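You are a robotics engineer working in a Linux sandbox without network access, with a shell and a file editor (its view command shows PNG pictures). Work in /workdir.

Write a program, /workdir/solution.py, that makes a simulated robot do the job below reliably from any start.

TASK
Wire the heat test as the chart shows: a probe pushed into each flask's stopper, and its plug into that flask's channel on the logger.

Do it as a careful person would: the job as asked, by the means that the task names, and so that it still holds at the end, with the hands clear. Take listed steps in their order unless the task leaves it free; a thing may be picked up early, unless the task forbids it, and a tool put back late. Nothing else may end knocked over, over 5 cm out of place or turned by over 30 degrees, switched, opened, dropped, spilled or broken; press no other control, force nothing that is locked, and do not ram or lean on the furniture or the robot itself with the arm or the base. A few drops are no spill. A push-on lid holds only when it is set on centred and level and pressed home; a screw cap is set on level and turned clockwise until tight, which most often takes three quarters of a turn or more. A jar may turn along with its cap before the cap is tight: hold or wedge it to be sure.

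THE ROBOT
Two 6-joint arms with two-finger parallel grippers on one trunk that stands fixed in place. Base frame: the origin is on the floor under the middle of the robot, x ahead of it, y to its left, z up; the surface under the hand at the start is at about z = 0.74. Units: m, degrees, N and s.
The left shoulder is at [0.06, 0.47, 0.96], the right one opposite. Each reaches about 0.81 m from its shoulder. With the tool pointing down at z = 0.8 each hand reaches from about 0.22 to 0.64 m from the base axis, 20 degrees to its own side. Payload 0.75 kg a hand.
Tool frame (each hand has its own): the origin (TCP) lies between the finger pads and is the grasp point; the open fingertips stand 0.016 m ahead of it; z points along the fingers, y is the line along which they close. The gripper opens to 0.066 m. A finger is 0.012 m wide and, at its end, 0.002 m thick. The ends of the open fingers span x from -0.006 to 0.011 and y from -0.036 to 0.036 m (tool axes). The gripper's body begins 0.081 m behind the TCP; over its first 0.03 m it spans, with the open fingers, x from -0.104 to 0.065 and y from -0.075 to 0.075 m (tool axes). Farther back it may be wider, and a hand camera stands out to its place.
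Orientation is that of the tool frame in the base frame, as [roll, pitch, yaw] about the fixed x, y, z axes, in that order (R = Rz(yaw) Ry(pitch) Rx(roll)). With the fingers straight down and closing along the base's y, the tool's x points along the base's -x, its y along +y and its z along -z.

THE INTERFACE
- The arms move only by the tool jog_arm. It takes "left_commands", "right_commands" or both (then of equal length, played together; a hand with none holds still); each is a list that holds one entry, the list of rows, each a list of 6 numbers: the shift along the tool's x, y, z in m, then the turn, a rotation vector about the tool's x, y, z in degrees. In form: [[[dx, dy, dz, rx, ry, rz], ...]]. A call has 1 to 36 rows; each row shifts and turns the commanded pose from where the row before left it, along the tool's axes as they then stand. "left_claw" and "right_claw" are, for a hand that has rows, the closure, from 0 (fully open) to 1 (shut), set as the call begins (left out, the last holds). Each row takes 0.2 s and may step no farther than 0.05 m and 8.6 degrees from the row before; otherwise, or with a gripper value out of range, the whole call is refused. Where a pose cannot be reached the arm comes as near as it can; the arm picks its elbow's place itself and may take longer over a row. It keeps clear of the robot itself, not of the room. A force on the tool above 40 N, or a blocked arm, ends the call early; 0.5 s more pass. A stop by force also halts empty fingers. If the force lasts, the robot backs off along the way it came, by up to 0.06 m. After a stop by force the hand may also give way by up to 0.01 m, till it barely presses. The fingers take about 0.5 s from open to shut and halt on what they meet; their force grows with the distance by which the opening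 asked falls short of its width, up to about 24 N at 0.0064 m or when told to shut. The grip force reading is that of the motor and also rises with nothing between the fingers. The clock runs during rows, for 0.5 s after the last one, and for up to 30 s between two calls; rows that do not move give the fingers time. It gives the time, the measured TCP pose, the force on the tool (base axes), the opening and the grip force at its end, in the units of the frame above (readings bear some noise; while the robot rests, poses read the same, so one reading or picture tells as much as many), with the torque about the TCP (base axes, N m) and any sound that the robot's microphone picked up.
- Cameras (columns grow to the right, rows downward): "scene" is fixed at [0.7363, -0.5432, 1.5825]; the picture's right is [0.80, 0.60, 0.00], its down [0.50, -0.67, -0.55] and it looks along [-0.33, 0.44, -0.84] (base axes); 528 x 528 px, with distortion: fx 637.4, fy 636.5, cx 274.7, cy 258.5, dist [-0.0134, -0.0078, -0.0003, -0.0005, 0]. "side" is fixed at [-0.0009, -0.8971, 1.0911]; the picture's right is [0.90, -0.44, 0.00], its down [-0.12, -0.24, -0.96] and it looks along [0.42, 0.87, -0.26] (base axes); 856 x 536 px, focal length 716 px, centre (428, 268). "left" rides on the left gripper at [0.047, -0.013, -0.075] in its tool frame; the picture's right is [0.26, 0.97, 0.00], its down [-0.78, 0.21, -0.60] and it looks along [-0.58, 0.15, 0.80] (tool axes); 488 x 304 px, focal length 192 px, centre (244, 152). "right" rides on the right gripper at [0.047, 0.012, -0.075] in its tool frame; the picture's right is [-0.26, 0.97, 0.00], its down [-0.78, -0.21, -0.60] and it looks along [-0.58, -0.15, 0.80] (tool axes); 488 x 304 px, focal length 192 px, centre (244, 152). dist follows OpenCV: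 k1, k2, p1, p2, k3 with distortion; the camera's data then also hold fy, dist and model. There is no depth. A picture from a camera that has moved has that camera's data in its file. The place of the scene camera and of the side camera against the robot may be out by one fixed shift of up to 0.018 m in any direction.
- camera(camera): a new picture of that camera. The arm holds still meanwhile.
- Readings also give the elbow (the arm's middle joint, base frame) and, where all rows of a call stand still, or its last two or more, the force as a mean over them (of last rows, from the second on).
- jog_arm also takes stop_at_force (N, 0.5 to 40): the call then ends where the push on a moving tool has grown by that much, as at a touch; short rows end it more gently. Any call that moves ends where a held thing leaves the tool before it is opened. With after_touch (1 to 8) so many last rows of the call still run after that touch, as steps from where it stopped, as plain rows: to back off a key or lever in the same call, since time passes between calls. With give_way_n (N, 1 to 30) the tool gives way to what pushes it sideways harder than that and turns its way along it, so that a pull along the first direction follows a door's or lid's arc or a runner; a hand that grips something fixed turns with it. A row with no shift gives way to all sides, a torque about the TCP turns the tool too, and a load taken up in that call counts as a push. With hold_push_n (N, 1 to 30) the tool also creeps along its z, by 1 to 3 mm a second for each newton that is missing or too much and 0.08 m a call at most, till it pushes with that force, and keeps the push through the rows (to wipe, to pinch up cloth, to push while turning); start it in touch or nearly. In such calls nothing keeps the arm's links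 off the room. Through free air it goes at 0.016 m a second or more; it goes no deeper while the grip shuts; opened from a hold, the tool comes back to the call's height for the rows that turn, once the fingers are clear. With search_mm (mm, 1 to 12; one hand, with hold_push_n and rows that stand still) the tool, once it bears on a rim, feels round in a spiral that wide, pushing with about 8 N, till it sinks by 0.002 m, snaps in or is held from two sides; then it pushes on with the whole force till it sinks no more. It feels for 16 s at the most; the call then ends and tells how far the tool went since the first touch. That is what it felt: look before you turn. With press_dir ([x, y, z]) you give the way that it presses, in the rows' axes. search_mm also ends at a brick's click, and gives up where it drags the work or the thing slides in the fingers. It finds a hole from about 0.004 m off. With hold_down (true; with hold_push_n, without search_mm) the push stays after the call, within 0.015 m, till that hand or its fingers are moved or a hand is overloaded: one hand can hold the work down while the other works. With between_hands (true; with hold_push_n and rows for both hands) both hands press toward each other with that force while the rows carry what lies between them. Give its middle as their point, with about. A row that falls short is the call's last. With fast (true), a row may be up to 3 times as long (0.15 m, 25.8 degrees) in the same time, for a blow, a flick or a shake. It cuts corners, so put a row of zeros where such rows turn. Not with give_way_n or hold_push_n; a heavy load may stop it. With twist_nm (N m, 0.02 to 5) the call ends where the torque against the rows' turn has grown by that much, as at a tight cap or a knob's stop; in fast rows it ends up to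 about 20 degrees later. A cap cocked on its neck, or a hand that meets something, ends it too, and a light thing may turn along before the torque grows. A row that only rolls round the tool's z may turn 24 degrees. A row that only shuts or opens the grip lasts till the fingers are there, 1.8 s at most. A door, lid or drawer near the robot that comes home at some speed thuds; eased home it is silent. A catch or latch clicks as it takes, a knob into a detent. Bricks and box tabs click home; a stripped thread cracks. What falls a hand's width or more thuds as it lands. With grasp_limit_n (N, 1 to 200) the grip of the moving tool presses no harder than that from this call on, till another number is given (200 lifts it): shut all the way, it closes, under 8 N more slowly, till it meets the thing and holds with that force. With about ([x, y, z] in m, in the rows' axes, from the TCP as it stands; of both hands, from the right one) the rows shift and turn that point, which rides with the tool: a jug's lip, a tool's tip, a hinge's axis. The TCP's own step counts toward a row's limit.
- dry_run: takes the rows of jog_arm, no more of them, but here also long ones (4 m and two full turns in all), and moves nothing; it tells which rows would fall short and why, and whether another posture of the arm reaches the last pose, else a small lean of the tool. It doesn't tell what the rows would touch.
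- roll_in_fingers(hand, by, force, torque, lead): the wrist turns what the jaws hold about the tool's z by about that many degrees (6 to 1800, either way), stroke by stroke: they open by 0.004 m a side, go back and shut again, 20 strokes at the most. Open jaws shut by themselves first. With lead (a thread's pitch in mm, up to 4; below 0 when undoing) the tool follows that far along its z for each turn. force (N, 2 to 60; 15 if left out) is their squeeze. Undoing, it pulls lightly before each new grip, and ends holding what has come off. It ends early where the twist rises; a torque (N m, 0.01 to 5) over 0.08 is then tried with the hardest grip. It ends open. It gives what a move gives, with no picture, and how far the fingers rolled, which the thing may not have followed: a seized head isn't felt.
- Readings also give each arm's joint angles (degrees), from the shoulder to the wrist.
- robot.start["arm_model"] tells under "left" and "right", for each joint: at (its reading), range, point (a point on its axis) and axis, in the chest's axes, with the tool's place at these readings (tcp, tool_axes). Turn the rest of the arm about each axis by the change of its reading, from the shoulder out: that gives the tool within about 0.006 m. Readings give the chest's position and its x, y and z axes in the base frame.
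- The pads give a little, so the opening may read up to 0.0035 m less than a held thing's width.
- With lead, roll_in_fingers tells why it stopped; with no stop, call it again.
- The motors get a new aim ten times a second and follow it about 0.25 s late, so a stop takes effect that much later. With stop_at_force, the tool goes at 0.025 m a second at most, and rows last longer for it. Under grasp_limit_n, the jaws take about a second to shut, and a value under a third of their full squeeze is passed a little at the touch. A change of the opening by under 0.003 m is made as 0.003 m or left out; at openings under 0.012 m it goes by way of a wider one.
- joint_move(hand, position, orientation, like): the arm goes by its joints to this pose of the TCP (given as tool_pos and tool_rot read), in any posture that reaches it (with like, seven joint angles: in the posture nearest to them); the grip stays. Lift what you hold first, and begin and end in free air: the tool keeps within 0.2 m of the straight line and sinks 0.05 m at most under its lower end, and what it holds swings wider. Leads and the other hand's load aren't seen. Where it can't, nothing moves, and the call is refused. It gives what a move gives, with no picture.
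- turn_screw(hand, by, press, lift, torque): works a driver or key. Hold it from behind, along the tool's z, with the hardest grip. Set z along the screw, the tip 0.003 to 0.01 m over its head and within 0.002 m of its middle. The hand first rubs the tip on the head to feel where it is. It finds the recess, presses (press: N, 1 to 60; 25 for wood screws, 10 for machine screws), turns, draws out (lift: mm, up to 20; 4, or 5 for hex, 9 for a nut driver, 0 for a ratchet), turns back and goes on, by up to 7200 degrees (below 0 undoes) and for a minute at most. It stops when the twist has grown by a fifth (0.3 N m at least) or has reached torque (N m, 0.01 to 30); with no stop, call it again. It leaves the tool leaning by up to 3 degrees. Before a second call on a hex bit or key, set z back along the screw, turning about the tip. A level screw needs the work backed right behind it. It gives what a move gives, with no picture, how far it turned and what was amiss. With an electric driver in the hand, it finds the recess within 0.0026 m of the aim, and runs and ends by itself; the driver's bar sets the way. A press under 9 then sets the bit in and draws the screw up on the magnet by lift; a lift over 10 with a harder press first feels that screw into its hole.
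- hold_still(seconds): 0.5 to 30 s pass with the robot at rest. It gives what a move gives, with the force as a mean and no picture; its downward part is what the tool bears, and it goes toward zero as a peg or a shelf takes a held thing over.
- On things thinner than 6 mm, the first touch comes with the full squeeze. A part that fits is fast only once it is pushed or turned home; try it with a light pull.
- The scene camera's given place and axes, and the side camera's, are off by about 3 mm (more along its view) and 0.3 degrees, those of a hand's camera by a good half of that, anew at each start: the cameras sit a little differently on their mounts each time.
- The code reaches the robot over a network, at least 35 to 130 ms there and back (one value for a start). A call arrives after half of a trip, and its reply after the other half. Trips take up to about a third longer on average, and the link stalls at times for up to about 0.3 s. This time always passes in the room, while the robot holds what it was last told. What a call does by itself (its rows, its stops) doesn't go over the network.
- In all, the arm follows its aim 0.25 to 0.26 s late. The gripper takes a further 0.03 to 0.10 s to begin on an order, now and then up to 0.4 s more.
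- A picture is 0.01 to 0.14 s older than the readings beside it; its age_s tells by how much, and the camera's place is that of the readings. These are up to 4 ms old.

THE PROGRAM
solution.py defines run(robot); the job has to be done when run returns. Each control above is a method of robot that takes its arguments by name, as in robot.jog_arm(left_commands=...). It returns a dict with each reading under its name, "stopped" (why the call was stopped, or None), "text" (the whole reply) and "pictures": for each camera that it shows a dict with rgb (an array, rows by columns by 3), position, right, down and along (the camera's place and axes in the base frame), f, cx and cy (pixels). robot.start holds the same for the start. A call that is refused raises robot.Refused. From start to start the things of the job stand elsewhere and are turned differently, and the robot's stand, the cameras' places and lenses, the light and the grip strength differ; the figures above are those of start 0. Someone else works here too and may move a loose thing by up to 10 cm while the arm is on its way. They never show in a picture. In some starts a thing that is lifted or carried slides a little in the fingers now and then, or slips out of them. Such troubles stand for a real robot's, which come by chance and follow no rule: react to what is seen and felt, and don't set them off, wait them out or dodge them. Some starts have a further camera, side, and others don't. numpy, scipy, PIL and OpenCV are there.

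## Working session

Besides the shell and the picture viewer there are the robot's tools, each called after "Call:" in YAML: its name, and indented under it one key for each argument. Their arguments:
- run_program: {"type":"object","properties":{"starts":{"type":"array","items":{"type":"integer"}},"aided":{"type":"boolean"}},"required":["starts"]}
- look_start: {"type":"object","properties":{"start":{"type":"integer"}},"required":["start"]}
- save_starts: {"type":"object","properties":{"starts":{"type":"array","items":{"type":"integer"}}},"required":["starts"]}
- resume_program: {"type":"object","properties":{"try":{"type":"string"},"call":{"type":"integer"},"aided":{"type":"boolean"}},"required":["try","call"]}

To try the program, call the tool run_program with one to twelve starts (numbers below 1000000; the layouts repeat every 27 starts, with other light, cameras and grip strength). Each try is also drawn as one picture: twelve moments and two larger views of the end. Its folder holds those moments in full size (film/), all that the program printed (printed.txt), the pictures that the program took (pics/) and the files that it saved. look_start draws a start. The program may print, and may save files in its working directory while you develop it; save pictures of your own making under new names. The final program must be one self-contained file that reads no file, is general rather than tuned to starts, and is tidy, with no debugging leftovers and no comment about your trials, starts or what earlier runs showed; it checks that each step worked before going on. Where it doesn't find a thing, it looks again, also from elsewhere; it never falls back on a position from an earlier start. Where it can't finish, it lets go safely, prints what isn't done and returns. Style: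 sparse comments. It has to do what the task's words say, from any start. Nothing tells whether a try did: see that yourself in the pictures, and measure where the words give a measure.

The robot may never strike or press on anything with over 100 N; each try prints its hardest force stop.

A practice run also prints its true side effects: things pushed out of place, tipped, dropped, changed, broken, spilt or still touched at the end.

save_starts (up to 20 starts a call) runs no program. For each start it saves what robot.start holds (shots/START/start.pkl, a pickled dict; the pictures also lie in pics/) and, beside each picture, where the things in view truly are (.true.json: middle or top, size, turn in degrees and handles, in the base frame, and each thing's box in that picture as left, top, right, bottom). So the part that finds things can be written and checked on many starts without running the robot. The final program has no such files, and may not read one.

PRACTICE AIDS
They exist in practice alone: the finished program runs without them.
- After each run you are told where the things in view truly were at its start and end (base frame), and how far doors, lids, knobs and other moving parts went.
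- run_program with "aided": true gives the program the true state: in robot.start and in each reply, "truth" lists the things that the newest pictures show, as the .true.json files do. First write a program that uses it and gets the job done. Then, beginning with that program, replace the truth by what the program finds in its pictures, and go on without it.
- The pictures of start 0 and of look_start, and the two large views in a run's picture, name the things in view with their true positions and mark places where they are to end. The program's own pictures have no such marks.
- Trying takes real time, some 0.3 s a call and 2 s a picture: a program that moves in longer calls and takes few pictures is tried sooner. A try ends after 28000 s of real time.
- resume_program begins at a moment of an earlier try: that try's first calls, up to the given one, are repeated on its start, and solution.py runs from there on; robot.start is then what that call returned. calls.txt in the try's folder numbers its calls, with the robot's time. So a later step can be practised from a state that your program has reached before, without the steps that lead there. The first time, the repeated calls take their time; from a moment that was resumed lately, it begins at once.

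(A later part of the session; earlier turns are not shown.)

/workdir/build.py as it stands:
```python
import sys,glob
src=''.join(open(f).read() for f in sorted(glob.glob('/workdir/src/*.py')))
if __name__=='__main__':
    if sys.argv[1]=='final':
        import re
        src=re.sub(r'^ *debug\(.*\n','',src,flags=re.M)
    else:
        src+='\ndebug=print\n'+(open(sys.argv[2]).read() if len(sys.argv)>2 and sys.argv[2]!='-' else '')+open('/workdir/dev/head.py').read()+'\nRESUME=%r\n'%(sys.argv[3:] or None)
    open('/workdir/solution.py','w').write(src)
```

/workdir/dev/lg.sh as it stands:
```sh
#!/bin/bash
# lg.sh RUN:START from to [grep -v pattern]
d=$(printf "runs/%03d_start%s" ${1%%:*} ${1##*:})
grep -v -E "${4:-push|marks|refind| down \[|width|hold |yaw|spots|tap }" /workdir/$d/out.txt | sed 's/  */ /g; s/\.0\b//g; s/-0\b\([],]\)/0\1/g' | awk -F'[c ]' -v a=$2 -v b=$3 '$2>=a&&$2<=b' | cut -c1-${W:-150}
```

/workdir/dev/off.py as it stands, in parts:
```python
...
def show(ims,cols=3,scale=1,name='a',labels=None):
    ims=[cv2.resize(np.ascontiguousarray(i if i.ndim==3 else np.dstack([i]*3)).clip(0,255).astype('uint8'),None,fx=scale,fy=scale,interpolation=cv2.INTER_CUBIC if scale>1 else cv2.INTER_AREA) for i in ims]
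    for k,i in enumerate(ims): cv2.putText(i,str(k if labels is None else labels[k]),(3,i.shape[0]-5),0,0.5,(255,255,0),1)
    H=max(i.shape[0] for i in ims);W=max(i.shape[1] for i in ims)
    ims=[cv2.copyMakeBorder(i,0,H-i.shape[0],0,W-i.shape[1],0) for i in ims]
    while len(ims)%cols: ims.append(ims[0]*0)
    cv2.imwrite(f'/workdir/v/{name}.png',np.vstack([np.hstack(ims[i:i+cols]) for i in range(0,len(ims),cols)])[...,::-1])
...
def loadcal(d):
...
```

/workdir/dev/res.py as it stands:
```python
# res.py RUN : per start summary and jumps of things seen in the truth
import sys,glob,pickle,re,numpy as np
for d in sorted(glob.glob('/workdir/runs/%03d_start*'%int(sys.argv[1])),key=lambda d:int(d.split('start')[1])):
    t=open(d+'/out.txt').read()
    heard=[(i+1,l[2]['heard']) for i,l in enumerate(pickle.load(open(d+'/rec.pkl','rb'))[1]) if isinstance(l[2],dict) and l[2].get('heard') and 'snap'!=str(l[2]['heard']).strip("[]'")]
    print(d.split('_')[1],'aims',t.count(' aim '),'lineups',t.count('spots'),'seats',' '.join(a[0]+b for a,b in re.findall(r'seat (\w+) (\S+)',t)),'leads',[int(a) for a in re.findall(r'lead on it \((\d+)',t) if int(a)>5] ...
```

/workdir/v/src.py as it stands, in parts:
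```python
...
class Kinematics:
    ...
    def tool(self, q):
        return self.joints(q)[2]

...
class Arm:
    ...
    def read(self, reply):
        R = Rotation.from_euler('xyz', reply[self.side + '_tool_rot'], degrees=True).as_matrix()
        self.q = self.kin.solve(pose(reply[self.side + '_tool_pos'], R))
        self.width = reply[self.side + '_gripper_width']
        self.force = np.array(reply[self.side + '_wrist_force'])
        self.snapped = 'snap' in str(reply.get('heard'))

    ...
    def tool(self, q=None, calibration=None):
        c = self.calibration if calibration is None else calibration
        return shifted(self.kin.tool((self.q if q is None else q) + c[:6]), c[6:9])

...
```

Call:
run_program:
  starts: [1,2,3,4,5,6,7,8,9,11]
  aided: true

```text
start 1: the program ran to its end; ended at 1455 s after 1269 calls; force stops 0; side effects: none; picture: runs/023_start1/film.png
truly, at the start (base frame, m): probe lead middle [0.282, 0.016, 0.743]; temperature probe middle [0.278, 0.36, 0.747], turned 0.0 degrees; logger plug middle [0.281, -0.307, 0.747], turned -180.0 degrees; probe lead middle [0.319, 0.042, 0.743]; temperature probe middle [0.317, 0.374, 0.747], turned 0.0 degrees; logger plug middle [0.317, -0.269, 0.747], turned 180.0 degrees; probe lead middle [0.357, 0.042, 0.743]; temperature probe middle [0.357, 0.386, 0.747], turned 0.0 degrees; logger plug middle [0.357, -0.281, 0.747], turned 180.0 degrees; probe lead middle [0.359, -0.084, 0.743]; temperature probe middle [0.387, 0.246, 0.747], turned -5.0 degrees; logger plug middle [0.33, -0.393, 0.747], turned 173.0 degrees; probe lead middle [0.462, 0.087, 0.743]; temperature probe middle [0.485, 0.431, 0.747], turned -4.0 degrees; logger plug middle [0.435, -0.234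, 0.747], turned 176.0 degrees; test flask middle [0.545, 0.218, 0.839], turned -90.0 degrees
truly, at the end (base frame, m): probe lead middle [0.488, -0.044, 0.844]; temperature probe middle [0.545, 0.086, 0.931], turned -154.0 degrees; logger plug middle [0.501, -0.154, 0.807], turned 74.0 degrees; probe lead middle [0.513, 0.106, 0.896]; temperature probe middle [0.545, 0.35, 0.931], turned -71.0 degrees; logger plug middle [0.499, -0.116, 0.804], turned 161.0 degrees; probe lead middle [0.536, 0.088, 0.875]; temperature probe middle [0.545, 0.284, 0.931], turned -137.0 degrees; logger plug middle [0.497, -0.04, 0.807], turned 172.0 degrees; probe lead middle [0.513, -0.02, 0.869]; temperature probe middle [0.545, 0.152, 0.931], turned 146.0 degrees; logger plug middle [0.498, -0.078, 0.804], turned 163.0 degrees; probe lead middle [0.504, -0.004, 0.856]; temperature probe middle [0.545, 0.218, 0.931], turned -113.0 degrees; logger plug middle [0.504, -0.229, 0.804], turned 155.0 degrees; test flask middle [0.545, 0.35, 0.839], turned -90.0 degrees
[c686 p91] Trying again with the plug for socket 4: a plug did not find its opening.
[c686 p91] lay down plug 1 [ 0.28 -0.3 ] [ 0. -1.]
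[c1269 p162] All leads are wired as the chart shows.

start 2: the program ran to its end; ended at 1131 s after 894 calls; force stops 0; side effects: none; picture: runs/023_start2/film.png
truly, at the start (base frame, m): probe lead middle [0.274, 0.052, 0.743]; temperature probe middle [0.269, 0.396, 0.747], turned 0.0 degrees; logger plug middle [0.274, -0.271, 0.747], turned -180.0 degrees; probe lead middle [0.316, 0.108, 0.743]; temperature probe middle [0.309, 0.44, 0.748], turned 1.0 degrees; logger plug middle [0.342, -0.201, 0.748], turned -161.0 degrees; probe lead middle [0.33, -0.045, 0.742]; temperature probe middle [0.356, 0.298, 0.748], turned -4.0 degrees; logger plug middle [0.308, -0.368, 0.748], turned 176.0 degrees; probe lead middle [0.392, 0.071, 0.743]; temperature probe middle [0.4, 0.403, 0.747], turned -2.0 degrees; logger plug middle [0.381, -0.24, 0.747], turned 178.0 degrees; probe lead middle [0.496, 0.03, 0.742]; temperature probe middle [0.477, 0.374, 0.747], turned 3.0 degrees; logger plug middle [0.508, -0.293, 0.748], turned 177.0 degrees; test flask middle [0.545, 0.152, 0.839], turned -90.0 degrees
truly, at the end (base frame, m): probe lead middle [0.518, 0.007, 0.846]; temperature probe middle [0.545, 0.086, 0.931], turned 13.0 degrees; logger plug middle [0.527, -0.126, 0.804], turned 164.0 degrees; probe lead middle [0.54, 0.074, 0.846]; temperature probe middle [0.545, 0.152, 0.931], turned -24.0 degrees; logger plug middle [0.527, -0.05, 0.804], turned 168.0 degrees; probe lead middle [0.541, 0.123, 0.907]; temperature probe middle [0.545, 0.35, 0.931], turned 36.0 degrees; logger plug middle [0.527, -0.088, 0.804], turned 176.0 degrees; probe lead middle [0.542, 0.103, 0.887]; temperature probe middle [0.545, 0.284, 0.931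], turned -57.0 degrees; logger plug middle [0.526, -0.012, 0.804], turned 172.0 degrees; probe lead middle [0.524, 0.021, 0.866]; temperature probe middle [0.546, 0.218, 0.931], turned -20.0 degrees; logger plug middle [0.527, -0.202, 0.804], turned 152.0 degrees; test flask middle [0.545, 0.35, 0.839], turned -90.0 degrees
[c310 p73] lay down plug 4 [ 0.48 -0.34] [ 0.26 -0.97]
[c660 p108] lay down probe 4 [0.42 0.22] [0. 1.]
[c894 p137] All leads are wired as the chart shows.

start 3: the program ran to its end; ended at 1099 s after 864 calls; force stops 1, the hardest at 40 N; side effects: none; picture: runs/023_start3/film.png
truly, at the start (base frame, m): probe lead middle [0.263, 0.106, 0.743]; temperature probe middle [0.261, 0.45, 0.747], turned 0.0 degrees; logger plug middle [0.26, -0.217, 0.747], turned 180.0 degrees; probe lead middle [0.405, 0.017, 0.743]; temperature probe middle [0.468, 0.343, 0.747], turned -11.0 degrees; logger plug middle [0.345, -0.288, 0.747], turned 169.0 degrees; probe lead middle [0.342, 0.17, 0.743]; temperature probe middle [0.326, 0.514, 0.747], turned 2.0 degrees; logger plug middle [0.354, -0.152, 0.747], turned -178.0 degrees; probe lead middle [0.39, 0.131, 0.743]; temperature probe middle [0.377, 0.463, 0.747], turned 2.0 degrees; logger plug middle [0.399, -0.18, 0.747], turned -178.0 degrees; probe lead middle [0.44, 0.125, 0.743]; temperature probe middle [0.43, 0.468, 0.747], turned 1.0 degrees; logger plug middle [0.443, -0.198, 0.747], turned -179.0 degrees; test flask middle [0.545, 0.384, 0.839], turned -90.0 degrees
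truly, at the end (base frame, m): probe lead middle [0.521, 0.108, 0.902]; temperature probe middle [0.545, 0.318, 0.931], turned 32.0 degrees; logger plug middle [0.509, -0.121, 0.804], turned 160.0 degrees; probe lead middle [0.519, 0.193, 0.913]; temperature probe middle [0.545, 0.45, 0.931], turned 136.0 degrees; logger plug middle [0.504, -0.007, 0.804], turned 172.0 degrees; probe lead middle [0.526, 0.143, 0.854]; temperature probe middle [0.545, 0.252, 0.931], turned -113.0 degrees; logger plug middle [0.502, 0.03, 0.804], turned 177.0 degrees; probe lead middle [0.529, 0.217, 0.868]; temperature probe middle [0.545, 0.384, 0.931], turned -23.0 degrees; logger plug middle [0.5, 0.068, 0.804], turned -174.0 degrees; probe lead middle [0.526, 0.081, 0.859]; temperature probe middle [0.545, 0.186, 0.931], turned -112.0 degrees; logger plug middle [0.506, -0.045, 0.804], turned 175.0 degrees; test flask middle [0.545, 0.45, 0.839], turned -90.0 degrees
[c320 p85] lay down plug 2 [ 0.44 -0.2 ] [ 0.5  -0.87]
[c764 p144] Trying again with the probe for socket 3: the left arm was stopped (stopped in row 1 (left hand): the force on the too
[c782 p147] lay down probe 3 [0.44 0.28] [0.26 0.97]
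[c864 p156] All leads are wired as the chart shows.

start 4: the program ran to its end; ended at 1174 s after 909 calls; force stops 1, the hardest at 40 N; side effects: none; picture: runs/023_start4/film.png
truly, at the start (base frame, m): probe lead middle [0.264, 0.053, 0.743]; temperature probe middle [0.253, 0.397, 0.747], turned 1.0 degrees; logger plug middle [0.27, -0.27, 0.747], turned -179.0 degrees; probe lead middle [0.317, 0.132, 0.743]; temperature probe middle [0.311, 0.464, 0.747], turned 1.0 degrees; logger plug middle [0.32, -0.179, 0.747], turned -179.0 degrees; probe lead middle [0.36, 0.146, 0.743]; temperature probe middle [0.361, 0.49, 0.747], turned 0.0 degrees; logger plug middle [0.356, -0.177, 0.747], turned 180.0 degrees; probe lead middle [0.379, -0.017, 0.743]; temperature probe middle [0.399, 0.315, 0.747], turned -4.0 degrees; logger plug middle [0.357, -0.327, 0.747], turned 176.0 degrees; probe lead middle [0.456, 0.069, 0.743]; temperature probe middle [0.46, 0.413, 0.747], turned -1.0 degrees; logger plug middle [0.446, -0.254, 0.747], turned 179.0 degrees; test flask middle [0.545, 0.202, 0.839], turned -90.0 degrees
truly, at the end (base frame, m): probe lead middle [0.505, 0.06, 0.874]; temperature probe middle [0.545, 0.268, 0.931], turned 29.0 degrees; logger plug middle [0.508, -0.16, 0.804], turned 159.0 degrees; probe lead middle [0.491, 0.035, 0.848]; temperature probe middle [0.545, 0.136, 0.931], turned -99.0 degrees; logger plug middle [0.501, -0.084, 0.804], turned 168.0 degrees; probe lead middle [0.5, 0.091, 0.85]; temperature probe middle [0.545, 0.202, 0.931], turned -154.0 degrees; logger plug middle [0.495, -0.009, 0.807], turned 172.0 degrees; probe lead middle [0.527, 0.159, 0.868]; temperature probe middle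 [0.545, 0.334, 0.931], turned -99.0 degrees; logger plug middle [0.491, 0.029, 0.804], turned 176.0 degrees; probe lead middle [0.504, 0.165, 0.866]; temperature probe middle [0.545, 0.4, 0.931], turned -179.0 degrees; logger plug middle [0.498, -0.046, 0.804], turned 165.0 degrees; test flask middle [0.545, 0.4, 0.839], turned -90.0 degrees
[c822 p154] Trying again with the probe for socket 3: the left arm was stopped (stopped in row 1 (left hand): the force on the too
[c840 p157] lay down probe 4 [0.42 0.36] [0. 1.]
[c909 p166] All leads are wired as the chart shows.

start 5: the program ran to its end; ended at 1370 s after 1110 calls; force stops 15, the hardest at 48 N; side effects: none; picture: runs/023_start5/film.png
truly, at the start (base frame, m): probe lead middle [0.262, 0.08, 0.743]; temperature probe middle [0.262, 0.424, 0.747], turned 0.0 degrees; logger plug middle [0.257, -0.243, 0.747], turned 180.0 degrees; probe lead middle [0.284, -0.027, 0.743]; temperature probe middle [0.301, 0.305, 0.747], turned -3.0 degrees; logger plug middle [0.266, -0.337, 0.747], turned 177.0 degrees; probe lead middle [0.361, 0.045, 0.743]; temperature probe middle [0.361, 0.389, 0.747], turned 0.0 degrees; logger plug middle [0.359, -0.278, 0.747], turned 180.0 degrees; probe lead middle [0.402, 0.071, 0.743]; temperature probe middle [0.4, 0.403, 0.747], turned 0.0 degrees; logger plug middle [0.399, -0.24, 0.747], turned 180.0 degrees; probe lead middle [0.485, -0.004, 0.742]; temperature probe middle [0.459, 0.339, 0.747], turned 4.0 degrees; logger plug middle [0.502, -0.327, 0.747], turned -176.0 degrees; test flask middle [0.545, 0.218, 0.839], turned -90.0 degrees
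truly, at the end (base frame, m): probe lead middle [0.262, 0.08, 0.743]; temperature probe middle [0.262, 0.424, 0.747], turned 0.0 degrees; logger plug middle [0.257, -0.243, 0.747], turned 180.0 degrees; probe lead middle [0.53, 0.116, 0.912]; temperature probe middle [0.546, 0.35, 0.931], turned -32.0 degrees; logger plug middle [0.494, -0.099, 0.804], turned 143.0 degrees; probe lead middle [0.538, 0.042, 0.857]; temperature probe middle [0.545, 0.152, 0.931], turned -86.0 degrees; logger plug middle [0.507, -0.064, 0.805], turned 119.0 degrees; probe lead middle [0.53, 0.129, 0.86]; temperature probe middle [0.545, 0.284, 0.931], turned -78.0 degrees; logger plug middle [0.521, -0.028, 0.805], turned 151.0 degrees; probe lead middle [0.466, -0.179, 0.747]; temperature probe middle [0.492, 0.148, 0.748], turned 176.0 degrees; logger plug middle [0.451, -0.37, 0.748], turned -176.0 degrees; test flask middle [0.546, 0.35, 0.839], turned -90.0 degrees
[c261 p63] lay down plug 3 [ 0.48 -0.34] [ 0.87 -0.5 ]
[c697 p89] Trying again with the plug for socket 4: a plug did not find its opening.
[c697 p89] lay down plug 3 [ 0.46 -0.38] [ 0.5  -0.87]
[c713 p92] Trying again with the plug for socket 4: the right arm was stopped (stopped in row 3 (right hand): the force on the too
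[c728 p95] lay down plug 3 [ 0.44 -0.38] [ 0.26 -0.97]
[c742 p98] Trying again with the plug for socket 4: the right arm was stopped (stopped in row 3 (right hand): the force on the too
[c753 p101] Trying again with the plug for socket 4: the right arm was stopped (stopped in row 3 (right hand): the force on the to
[c764 p104] Trying again with the plug for socket 4: the

start 6: the program ran to its end; ended at 1227 s after 1018 calls; force stops 5, the hardest at 43 N; side effects: none; picture: runs/023_start6/film.png
truly, at the start (base frame, m): probe lead middle [0.271, 0.053, 0.743]; temperature probe middle [0.272, 0.397, 0.747], turned -1.0 degrees; logger plug middle [0.265, -0.27, 0.747], turned 179.0 degrees; probe lead middle [0.307, 0.104, 0.743]; temperature probe middle [0.31, 0.436, 0.747], turned -1.0 degrees; logger plug middle [0.302, -0.207, 0.747], turned 179.0 degrees; probe lead middle [0.358, 0.092, 0.743]; temperature probe middle [0.357, 0.436, 0.747], turned 0.0 degrees; logger plug middle [0.357, -0.231, 0.747], turned 180.0 degrees; probe lead middle [0.399, 0.092, 0.743]; temperature probe middle [0.397, 0.424, 0.747], turned 0.0 degrees; logger plug middle [0.397, -0.219, 0.747], turned 180.0 degrees; probe lead middle [0.436, -0.008, 0.743]; temperature probe middle [0.471, 0.334, 0.747], turned -6.0 degrees; logger plug middle [0.397, -0.329, 0.747], turned 174.0 degrees; test flask middle [0.545, 0.202, 0.839], turned -90.0 degrees
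truly, at the end (base frame, m): probe lead middle [0.518, 0.07, 0.875]; temperature probe middle [0.545, 0.268, 0.931], turned -45.0 degrees; logger plug middle [0.509, -0.152, 0.804], turned 164.0 degrees; probe lead middle [0.517, 0.078, 0.863]; temperature probe middle [0.545, 0.202, 0.931], turned -15.0 degrees; logger plug middle [0.508, -0.114, 0.804], turned 165.0 degrees; probe lead middle [0.511, 0.03, 0.847]; temperature probe middle [0.545, 0.136, 0.931], turned -113.0 degrees; logger plug middle [0.505, -0.076, 0.804], turned 164.0 degrees; probe lead middle [0.522, 0.174, 0.858]; temperature probe middle [0.545, 0.334, 0.931], turned -98.0 degrees; logger plug middle [0.5, 0.038, 0.804], turned 177.0 degrees; probe lead middle [0.528, 0.137, 0.911]; temperature probe middle [0.545, 0.4, 0.931], turned 86.0 degrees; logger plug middle [0.504, -0.038, 0.804], turned 171.0 degrees; test flask middle [0.545, 0.4, 0.839], turned -90.0 degrees
[c855 p125] Trying again with the probe for socket 3: the left arm was stopped (stopped in row 2 (left hand): the force on the too
[c869 p128] Trying again with the probe for socket 3: the left arm was stopped (stopped in row 2 (left hand): the force on the too
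[c885 p131] Trying again with the probe for socket 3: the left arm was stopped (stopped in row 2 (left hand): the force on the too
[c902 p134] Trying again with the probe for socket 3: the left arm was stopped (stopped in row 1 (left hand): the force on the too
[c902 p134] lay down probe 4 [0.42 0.3 ] [0. 1.]
[c922 p138] Trying again with the probe for socket 3: the left arm was stopped (stopped in row 1 (left hand): the force on the

start 7: the program ran to its end; ended at 3897 s after 1609 calls; force stops 0; side effects: none; picture: runs/023_start7/film.png
truly, at the start (base frame, m): probe lead middle [0.224, 0.056, 0.743]; temperature probe middle [0.225, 0.4, 0.747], turned -1.0 degrees; logger plug middle [0.218, -0.267, 0.747], turned 179.0 degrees; probe lead middle [0.263, 0.138, 0.743]; temperature probe middle [0.263, 0.47, 0.747], turned 0.0 degrees; logger plug middle [0.261, -0.173, 0.747], turned 180.0 degrees; probe lead middle [0.319, 0.112, 0.743]; temperature probe middle [0.309, 0.455, 0.747], turned 0.0 degrees; logger plug middle [0.319, -0.209, 0.747], turned -7.0 degrees; probe lead middle [0.33, -0.023, 0.743]; temperature probe middle [0.356, 0.306, 0.747], turned -7.0 degrees; logger plug middle [0.285, -0.328, 0.747], turned 170.0 degrees; probe lead middle [0.361, 0.085, 0.743]; temperature probe middle [0.369, 0.429, 0.747], turned -2.0 degrees; logger plug middle [0.346, -0.238, 0.747], turned 178.0 degrees; temperature logger middle [0.504, -0.046, 0.765], turned -87.0 degrees
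truly, at the end (base frame, m): probe lead middle [0.224, 0.056, 0.743]; temperature probe middle [0.225, 0.4, 0.747], turned -1.0 degrees; logger plug middle [0.218, -0.267, 0.747], turned 179.0 degrees; probe lead middle [0.263, 0.138, 0.743]; temperature probe middle [0.263, 0.47, 0.747], turned 0.0 degrees; logger plug middle [0.261, -0.173, 0.747], turned 180.0 degrees; probe lead middle [0.46, 0.147, 0.853]; temperature probe middle [0.495, 0.334, 0.931], turned 53.0 degrees; logger plug middle [0.467, 0.048, 0.804], turned -139.0 degrees; probe lead middle [0.382, -0.142, 0.754]; temperature probe middle [0.363, 0.17, 0.747], turned -144.0 degrees; logger plug middle [0.316, -0.422, 0.71], turned -71.0 degrees; probe lead middle [0.469, 0.094, 0.841]; temperature probe middle [0.495, 0.202, 0.931], turned 109.0 degrees; logger plug middle [0.468, 0.01, 0.804], turned 173.0 degrees; test flask middle [0.495, 0.4, 0.839], turned -90.0 degrees
[c445 p168] Trying again with the plug for socket 3: a plug was not found.
[c484 p187] Trying again with the plug for socket 3: a plug is not where it was.
[c532 p210] Trying again with the plug for socket 3: a plug was not found.
[c576 p232] Trying again with the plug for socket 3: a plug was not found.
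[c622 p255] Trying again with the plug for socket 3: a plug was not found.
[c668 p278] Trying again with the plug for socket 3: a plug was not found.
[c712 p300] Trying again with the plug for socket 3: a plug was not found.
[c756 p322] Trying again with the plug for socket 3: a plug was not found.
[c800 p344] Trying again with the plug for socket 4: a plug was not found.
[c846 p367] Trying

start 8: the program ran to its end; ended at 1204 s after 1080 calls; force stops 0; side effects: none; picture: runs/023_start8/film.png
truly, at the start (base frame, m): probe lead middle [0.27, -0.042, 0.743]; temperature probe middle [0.278, 0.302, 0.747], turned -2.0 degrees; logger plug middle [0.257, -0.365, 0.747], turned 178.0 degrees; probe lead middle [0.325, -0.144, 0.743]; temperature probe middle [0.32, 0.188, 0.747], turned 1.0 degrees; logger plug middle [0.328, -0.455, 0.747], turned -179.0 degrees; probe lead middle [0.35, -0.041, 0.743]; temperature probe middle [0.338, 0.303, 0.747], turned 2.0 degrees; logger plug middle [0.359, -0.364, 0.747], turned -178.0 degrees; probe lead middle [0.399, -0.058, 0.743]; temperature probe middle [0.397, 0.274, 0.747], turned 0.0 degrees; logger plug middle [0.397, -0.369, 0.747], turned 180.0 degrees; probe lead middle [0.46, -0.019, 0.743]; temperature probe middle [0.472, 0.325, 0.747], turned -3.0 degrees; logger plug middle [0.442, -0.341, 0.747], turned 177.0 degrees; test flask middle [0.545, 0.052, 0.839], turned -90.0 degrees
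truly, at the end (base frame, m): probe lead middle [0.532, -0.098, 0.888]; temperature probe middle [0.545, 0.117, 0.931], turned 17.0 degrees; logger plug middle [0.527, -0.327, 0.804], turned 150.0 degrees; probe lead middle [0.521, -0.099, 0.858]; temperature probe middle [0.545, -0.014, 0.931], turned -22.0 degrees; logger plug middle [0.53, -0.251, 0.804], turned 160.0 degrees; probe lead middle [0.529, 0.027, 0.881]; temperature probe middle [0.545, 0.25, 0.931], turned -7.0 degrees; logger plug middle [0.531, -0.213, 0.804], turned 161.0 degrees; probe lead middle [0.547, -0.008, 0.874]; temperature probe middle [0.545, 0.184, 0.931], turned -68.0 degrees; logger plug middle [0.533, -0.137, 0.804], turned 157.0 degrees; probe lead middle [0.545, -0.041, 0.841]; temperature probe middle [0.545, 0.052, 0.931], turned -67.0 degrees; logger plug middle [0.532, -0.175, 0.804], turned 159.0 degrees; flask cup middle [0.39, 0.485, 0.76], turned -90.0 degrees
[c768 p106] lay down probe 4 [0.46 0.28] [0.5  0.87]
[c1080 p145] All leads are wired as the chart shows.

start 9: the program ran to its end; ended at 1487 s after 1345 calls; force stops 0; side effects: none; picture: runs/023_start9/film.png
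truly, at the start (base frame, m): probe lead middle [0.259, 0.008, 0.743]; temperature probe middle [0.264, 0.352, 0.747], turned -1.0 degrees; logger plug middle [0.251, -0.315, 0.747], turned 179.0 degrees; probe lead middle [0.311, 0.03, 0.743]; temperature probe middle [0.319, 0.362, 0.747], turned -2.0 degrees; logger plug middle [0.301, -0.281, 0.747], turned 178.0 degrees; probe lead middle [0.358, 0.042, 0.743]; temperature probe middle [0.357, 0.386, 0.747], turned 0.0 degrees; logger plug middle [0.357, -0.281, 0.747], turned 180.0 degrees; probe lead middle [0.396, 0.081, 0.743]; temperature probe middle [0.392, 0.413, 0.747], turned 0.0 degrees; logger plug middle [0.396, -0.23, 0.747], turned -180.0 degrees; probe lead middle [0.466, 0.013, 0.743]; temperature probe middle [0.478, 0.357, 0.747], turned -2.0 degrees; logger plug middle [0.449, -0.309, 0.747], turned 178.0 degrees; temperature logger middle [0.553, -0.098, 0.765], turned -86.0 degrees
truly, at the end (base frame, m): probe lead middle [0.514, 0.015, 0.869]; temperature probe middle [0.545, 0.218, 0.931], turned 1.0 degrees; logger plug middle [0.526, -0.195, 0.804], turned 155.0 degrees; probe lead middle [0.513, -0.004, 0.849]; temperature probe middle [0.545, 0.086, 0.931], turned -57.0 degrees; logger plug middle [0.521, -0.12, 0.804], turned 168.0 degrees; probe lead middle [0.514, 0.121, 0.869]; temperature probe middle [0.545, 0.35, 0.931], turned -88.0 degrees; logger plug middle [0.518, -0.082, 0.804], turned 169.0 degrees; probe lead middle [0.551, 0.062, 0.858]; temperature probe middle [0.546, 0.152, 0.931], turned -23.0 degrees; logger plug middle [0.516, -0.044, 0.804], turned 168.0 degrees; probe lead middle [0.533, 0.115, 0.858]; temperature probe middle [0.545, 0.284, 0.931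], turned -154.0 degrees; logger plug middle [0.513, -0.006, 0.804], turned 176.0 degrees; test flask middle [0.545, 0.35, 0.839], turned -90.0 degrees
[c1209 p130] lay down probe 4 [0.44 0.32] [0.26 0.97]
[c1345 p148] All leads are wired as the chart shows.

start 11: the program ran to its end; ended at 994 s after 831 calls; force stops 1, the hardest at 40 N; side effects: none; picture: runs/023_start11/film.png
truly, at the start (base frame, m): probe lead middle [0.278, 0.083, 0.743]; temperature probe middle [0.278, 0.427, 0.747], turned 0.0 degrees; logger plug middle [0.274, -0.24, 0.747], turned 180.0 degrees; probe lead middle [0.319, 0.042, 0.743]; temperature probe middle [0.317, 0.374, 0.747], turned 0.0 degrees; logger plug middle [0.317, -0.269, 0.747], turned 180.0 degrees; probe lead middle [0.358, 0.042, 0.743]; temperature probe middle [0.357, 0.386, 0.747], turned 0.0 degrees; logger plug middle [0.357, -0.281, 0.747], turned 180.0 degrees; probe lead middle [0.407, -0.065, 0.743]; temperature probe middle [0.395, 0.267, 0.747], turned 2.0 degrees; logger plug middle [0.413, -0.376, 0.747], turned -178.0 degrees; probe lead middle [0.487, -0.013, 0.742]; temperature probe middle [0.461, 0.33, 0.747], turned 4.0 degrees; logger plug middle [0.506, -0.336, 0.747], turned -177.0 degrees; test flask middle [0.545, 0.152, 0.839], turned -90.0 degrees
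truly, at the end (base frame, m): probe lead middle [0.52, 0.036, 0.859]; temperature probe middle [0.545, 0.218, 0.931], turned 21.0 degrees; logger plug middle [0.532, -0.192, 0.804], turned 156.0 degrees; probe lead middle [0.537, -0.001, 0.861]; temperature probe middle [0.545, 0.086, 0.931], turned -23.0 degrees; logger plug middle [0.53, -0.116, 0.804], turned 162.0 degrees; probe lead middle [0.546, 0.066, 0.853]; temperature probe middle [0.545, 0.152, 0.931], turned -68.0 degrees; logger plug middle [0.527, -0.04, 0.804], turned 167.0 degrees; probe lead middle [0.521, 0.131, 0.856]; temperature probe middle [0.545, 0.284, 0.931], turned -60.0 degrees; logger plug middle [0.526, -0.002, 0.804], turned 171.0 degrees; probe lead middle [0.525, 0.095, 0.895]; temperature probe middle [0.546, 0.35, 0.931], turned 125.0 degrees; logger plug middle [0.528, -0.078, 0.804], turned 165.0 degrees; test flask middle [0.546, 0.35, 0.839], turned -90.0 degrees
[c197 p52] lay down plug 1 [ 0.48 -0.34] [ 0.26 -0.97]
[c659 p124] Trying again with the probe for socket 3: the left arm was stopped (stopped in row 1 (left hand): the force on the too
[c675 p127] lay down probe 4 [0.42 0.24] [0. 1.]
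[c831 p140] All leads are wired as the chart shows.
```

```bash
cd /workdir; python3 dev/res.py 23 | cut -c1-330; W=160 dev/lg.sh 23:3 748 783 'push|marks|spots|pin |lead on'
```

```text
start1 aims 45 lineups 16 seats F3.5 T3.5 T1.3 T1.0 T2.5 T2.5 F6.2 T0.3 T0.8 T0.3 T0.5 T0.5 T0.5 leads [69, 38, 40, 23, 30, 32, 18, 49] looks [5] shift [1.5, 1.5] []
start2 aims 21 lineups 11 seats T0.0 T0.0 T0.0 T0.0 T0.3 T0.8 T0.8 T2.0 T1.8 T1.0 T1.3 leads [] looks [] shift [] []
start3 aims 18 lineups 10 seats T0.3 T0.0 T-0.3 T-0.3 T0.0 T1.0 T1.3 T0.3 T1.0 T0.8 leads [] looks [23] shift [] []
start4 aims 16 lineups 10 seats T0.3 F2.8 F2.8 T2.5 T-1.3 F5.2 T0.0 T0.0 T0.5 T0.3 T0.5 T0.3 T0.5 leads [] looks [11, 4, 11, 4, 5, 4] shift [-1.3] []
start5 aims 38 lineups 11 seats T0.8 T0.8 T0.8 T1.0 T0.8 T0.8 leads [] looks [] shift [] []
start6 aims 20 lineups 10 seats T0.8 T1.3 F6.5 F6.0 T1.3 F6.5 T1.5 T1.5 F6.7 T1.3 T1.8 T0.8 T0.8 T0.8 T0.3 T0.3 leads [] looks [] shift [] []
start7 aims 4 lineups 4 seats T0.8 T-1.0 T0.8 T1.0 leads [] looks [4, 23, 20, 22, 11, 7, 10, 21, 16, 21, 20, 21, 21, 20, 20, 20, 21, 21, 20, 20, 20, 20, 21, 20, 20, 20, 20, 20, 21, 20, 21] shift [] []
start8 aims 34 lineups 14 seats T0.8 T1.0 T1.3 T1.0 F7.2 T1.5 T1.3 T1.3 T1.0 T0.5 T1.3 T0.8 leads [] looks [] shift [] []
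start9 aims 53 lineups 14 seats T1.5 T1.3 T1.5 T1.3 T1.5 T1.3 T1.5 T1.5 T1.3 T1.3 T0.3 T0.8 T0.8 T0.8 leads [] looks [] shift [] []
start11 aims 17 lineups 11 seats T0.3 T0.3 T0.0 T-0.3 T-0.3 T0.8 T0.8 T0.3 T0.3 T0.3 leads [] looks [] shift [] []
[c753 p141] seat True 1
[c755 p142] scan probe 1 looks; {3: [0, 0]} 1
[c755 p142] plans None 62
[c755 p142] == grasp probe 3 [0.4989 0.2847] [0.12 0.99] [ 20. 28. -12.]
[c758 p143] refind [-1.4 1. 0. ] 0.3 1.6
[c760 p144] refind [ 0.3 -0.1 0. ] 0.1 2
[c764 p144] Trying again with the probe for socket 3: the left arm was stopped (stopped in row 1 (left hand): the force on the tool passed its limit at 40 N (th
[c770 p145] scan probe 1 looks; {3: [0, -1]} 1
[c770 p145] plans None 62
[c770 p145] == grasp probe 3 [0.4982 0.2847] [0.12 0.99] [ 20. 28. -12.]
[c774 p146] refind [-0.5 0.9 0. ] -0.1 1.6
[c776 p147] refind [0. 0.1 0. ] 0.1 2
[c780 p147] down [ 1.3 -0. 2.9]
[c781 p147] width 0.0128
[c782 p147] lay down probe 3 [0.44 0.28] [0.26 0.97]
```

```bash
cd /workdir && python3 - <<'E'
exec(open('/workdir/dev/off.py').read())
ims=[];lab=[]
for d,k,c in (('23:3',144,764),('23:6',125,855),('23:11',124,659),('23:5',92,713),('23:5',95,728),('23:5',89,697)):
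    r,arms,shots=loadcal(d); s=shots[k-1]; ims.append(s.rgb[::-1,::-1]); lab.append(f'{d}/{k}'); a=s.arm
    for i in range(c-3,c):
        a.read(r.log[i][2]); print(d,i+1,a.tool()[:3,3],a.force,r.log[i][2].get('stopped') and r.log[i][2]['stopped'][50:200])
show(ims,3,1,labels=lab)
E
W=160 dev/lg.sh 23:5 245 745 'push|marks|spots|pin |lead on|tap |aim|chamfer|swing|yaw|refind'
```

```text
23:3 762 [0.4902 0.2881 0.7631] [-12.8   4.8  14.8] None
23:3 763 [0.4908 0.2878 0.763 ] [-21.7   9.3  26.8] None
23:3 764 [0.4912 0.2874 0.7633] [-2.   0.3 -0.2] l passed its limit at 40 N (the readings are from after the stop); the commanded pose is now the measured one
[c245 p59] seat True 0.8
[c247 p60] scan probe 1 looks; {0: [7, -16], 1: [0, 0], 2: [1, 0], 3: [0, 0], 4: [0, 0]} 5
[c250 p61] scan plug 1 looks; {3: [-1, -2], 4: [-1, -1]} 2
[c250 p61] plans None 6
[c250 p61] == grasp plug 3 [ 0.4998 -0.3329] [ 0.03 -1. ] [20. 0. 0.]
[c259 p63] down [ 0.4 -0.3 -2.1]
[c260 p63] width 0.0134
[c261 p63] lay down plug 3 [ 0.48 -0.34] [ 0.87 -0.5 ]
[c269 p64] scan plug 1 looks; {3: [6, -10], 4: [1, 1]} 2
[c269 p64] == grasp plug 3 [ 0.4855 -0.3498] [ 0.43 -0.9 ] [38. 0. 0.]
[c278 p66] down [-0.4 -0.8 -1.6]
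[c279 p66] width 0.0129
[c285 p68] scan probe 2 looks; {0: [1, 0], 1: [0, 0], 2: [2, 0], 3: [33, -43], 4: [0, 0]} 5
[c285 p68] partner {1: 4, 0: 2, 2: 0, 3: 3}
[c287 p69] hold [-2.1 -0.6 -1. ] [-2. 0.8] 3.9 3.4 True
[c298 p72] hold [-0.1 0.2 0.1] [ 0.3 -0.2] 0.1 0.1 True
[c309 p73] mouth [ 1.9 1.5 -0.2] shift 0.3
[c380 p76] hold [-0. 0. 0.1] [ 0.2 -0.5] 0.2 0.1 True
[c391 p77] mouth [ 1.8 1.3 -0.2] shift 0.3
[c462 p80] hold [-0. 0.1 0.1] [ 0.1 -0.1] 0.1 0.1 True
[c475 p81] mouth [ 1.6 0.8 -0.1] shift 0
[c545 p84] hold [ 0.1 0.1 -0. ] [-0.3 -0.2] 0 0 True
[c558 p85] mouth [ 2. 0.8 -0.4] shift 0.3
[c627 p88] hold [-0.1 -0.1 -0. ] [ 0.4 -0.3] 0 0 True
[c638 p89] mouth [ 2.1 0.9 -0.3] shift 0.3
[c697 p89] Trying again with the plug for socket 4: a plug did not find its opening.
[c697 p89] lay down plug 3 [ 0.46 -0.38] [ 0.5 -0.87]
[c707 p90] scan plug 1 looks; {3: [-4, 10], 4: [0, 0]} 2
[c707 p90] plans 29 6
[c707 p90] == grasp plug 3 [ 0.456 -0.3698] [ 0.03 -1. ] [41. -8. 6.]
[c713 p92] Trying again with the plug for socket 4: the right arm was stopped (stopped in row 3 (right hand): the force on the tool passed its limit at 45 N (th
[c718 p93] scan plug 1 looks; {3: [0, -2], 4: [0, 0]} 2
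[c718 p93] plans 35 6
[c718 p93] == grasp plug 3 [ 0.4563 -0.3702] [ 0.02 -1. ] [20. 0. 0.]
[c726 p95] down [ 1. -0.8 -0.3]
[c727 p95] width 0.0134
[c728 p95] lay down plug 3 [ 0.44 -0.38] [ 0.26 -0.97]
[c736 p96] scan plug 1 looks; {3: [8, 6], 4: [0, 1]} 2
[c736 p96] == grasp plug 3 [ 0.4476 -0.3736] [ 0.04 -1. ] [41. 0. 6.]
[c742 p98] Trying again with the plug for socket 4: the right arm was stopped (stopped in row 3 (right hand): the force on the tool passed its limit at 43 N (thTraceback (most recent call last):
  File "<stdin>", line 6, in <module>
  File "/workdir/v/src.py", line 161, in read
    R = Rotation.from_euler('xyz', reply[self.side + '_tool_rot'], degrees=True).as_matrix()
                                   ~~~~~^^^^^^^^^^^^^^^^^^^^^^^^^
KeyError: 'left_tool_rot'
```

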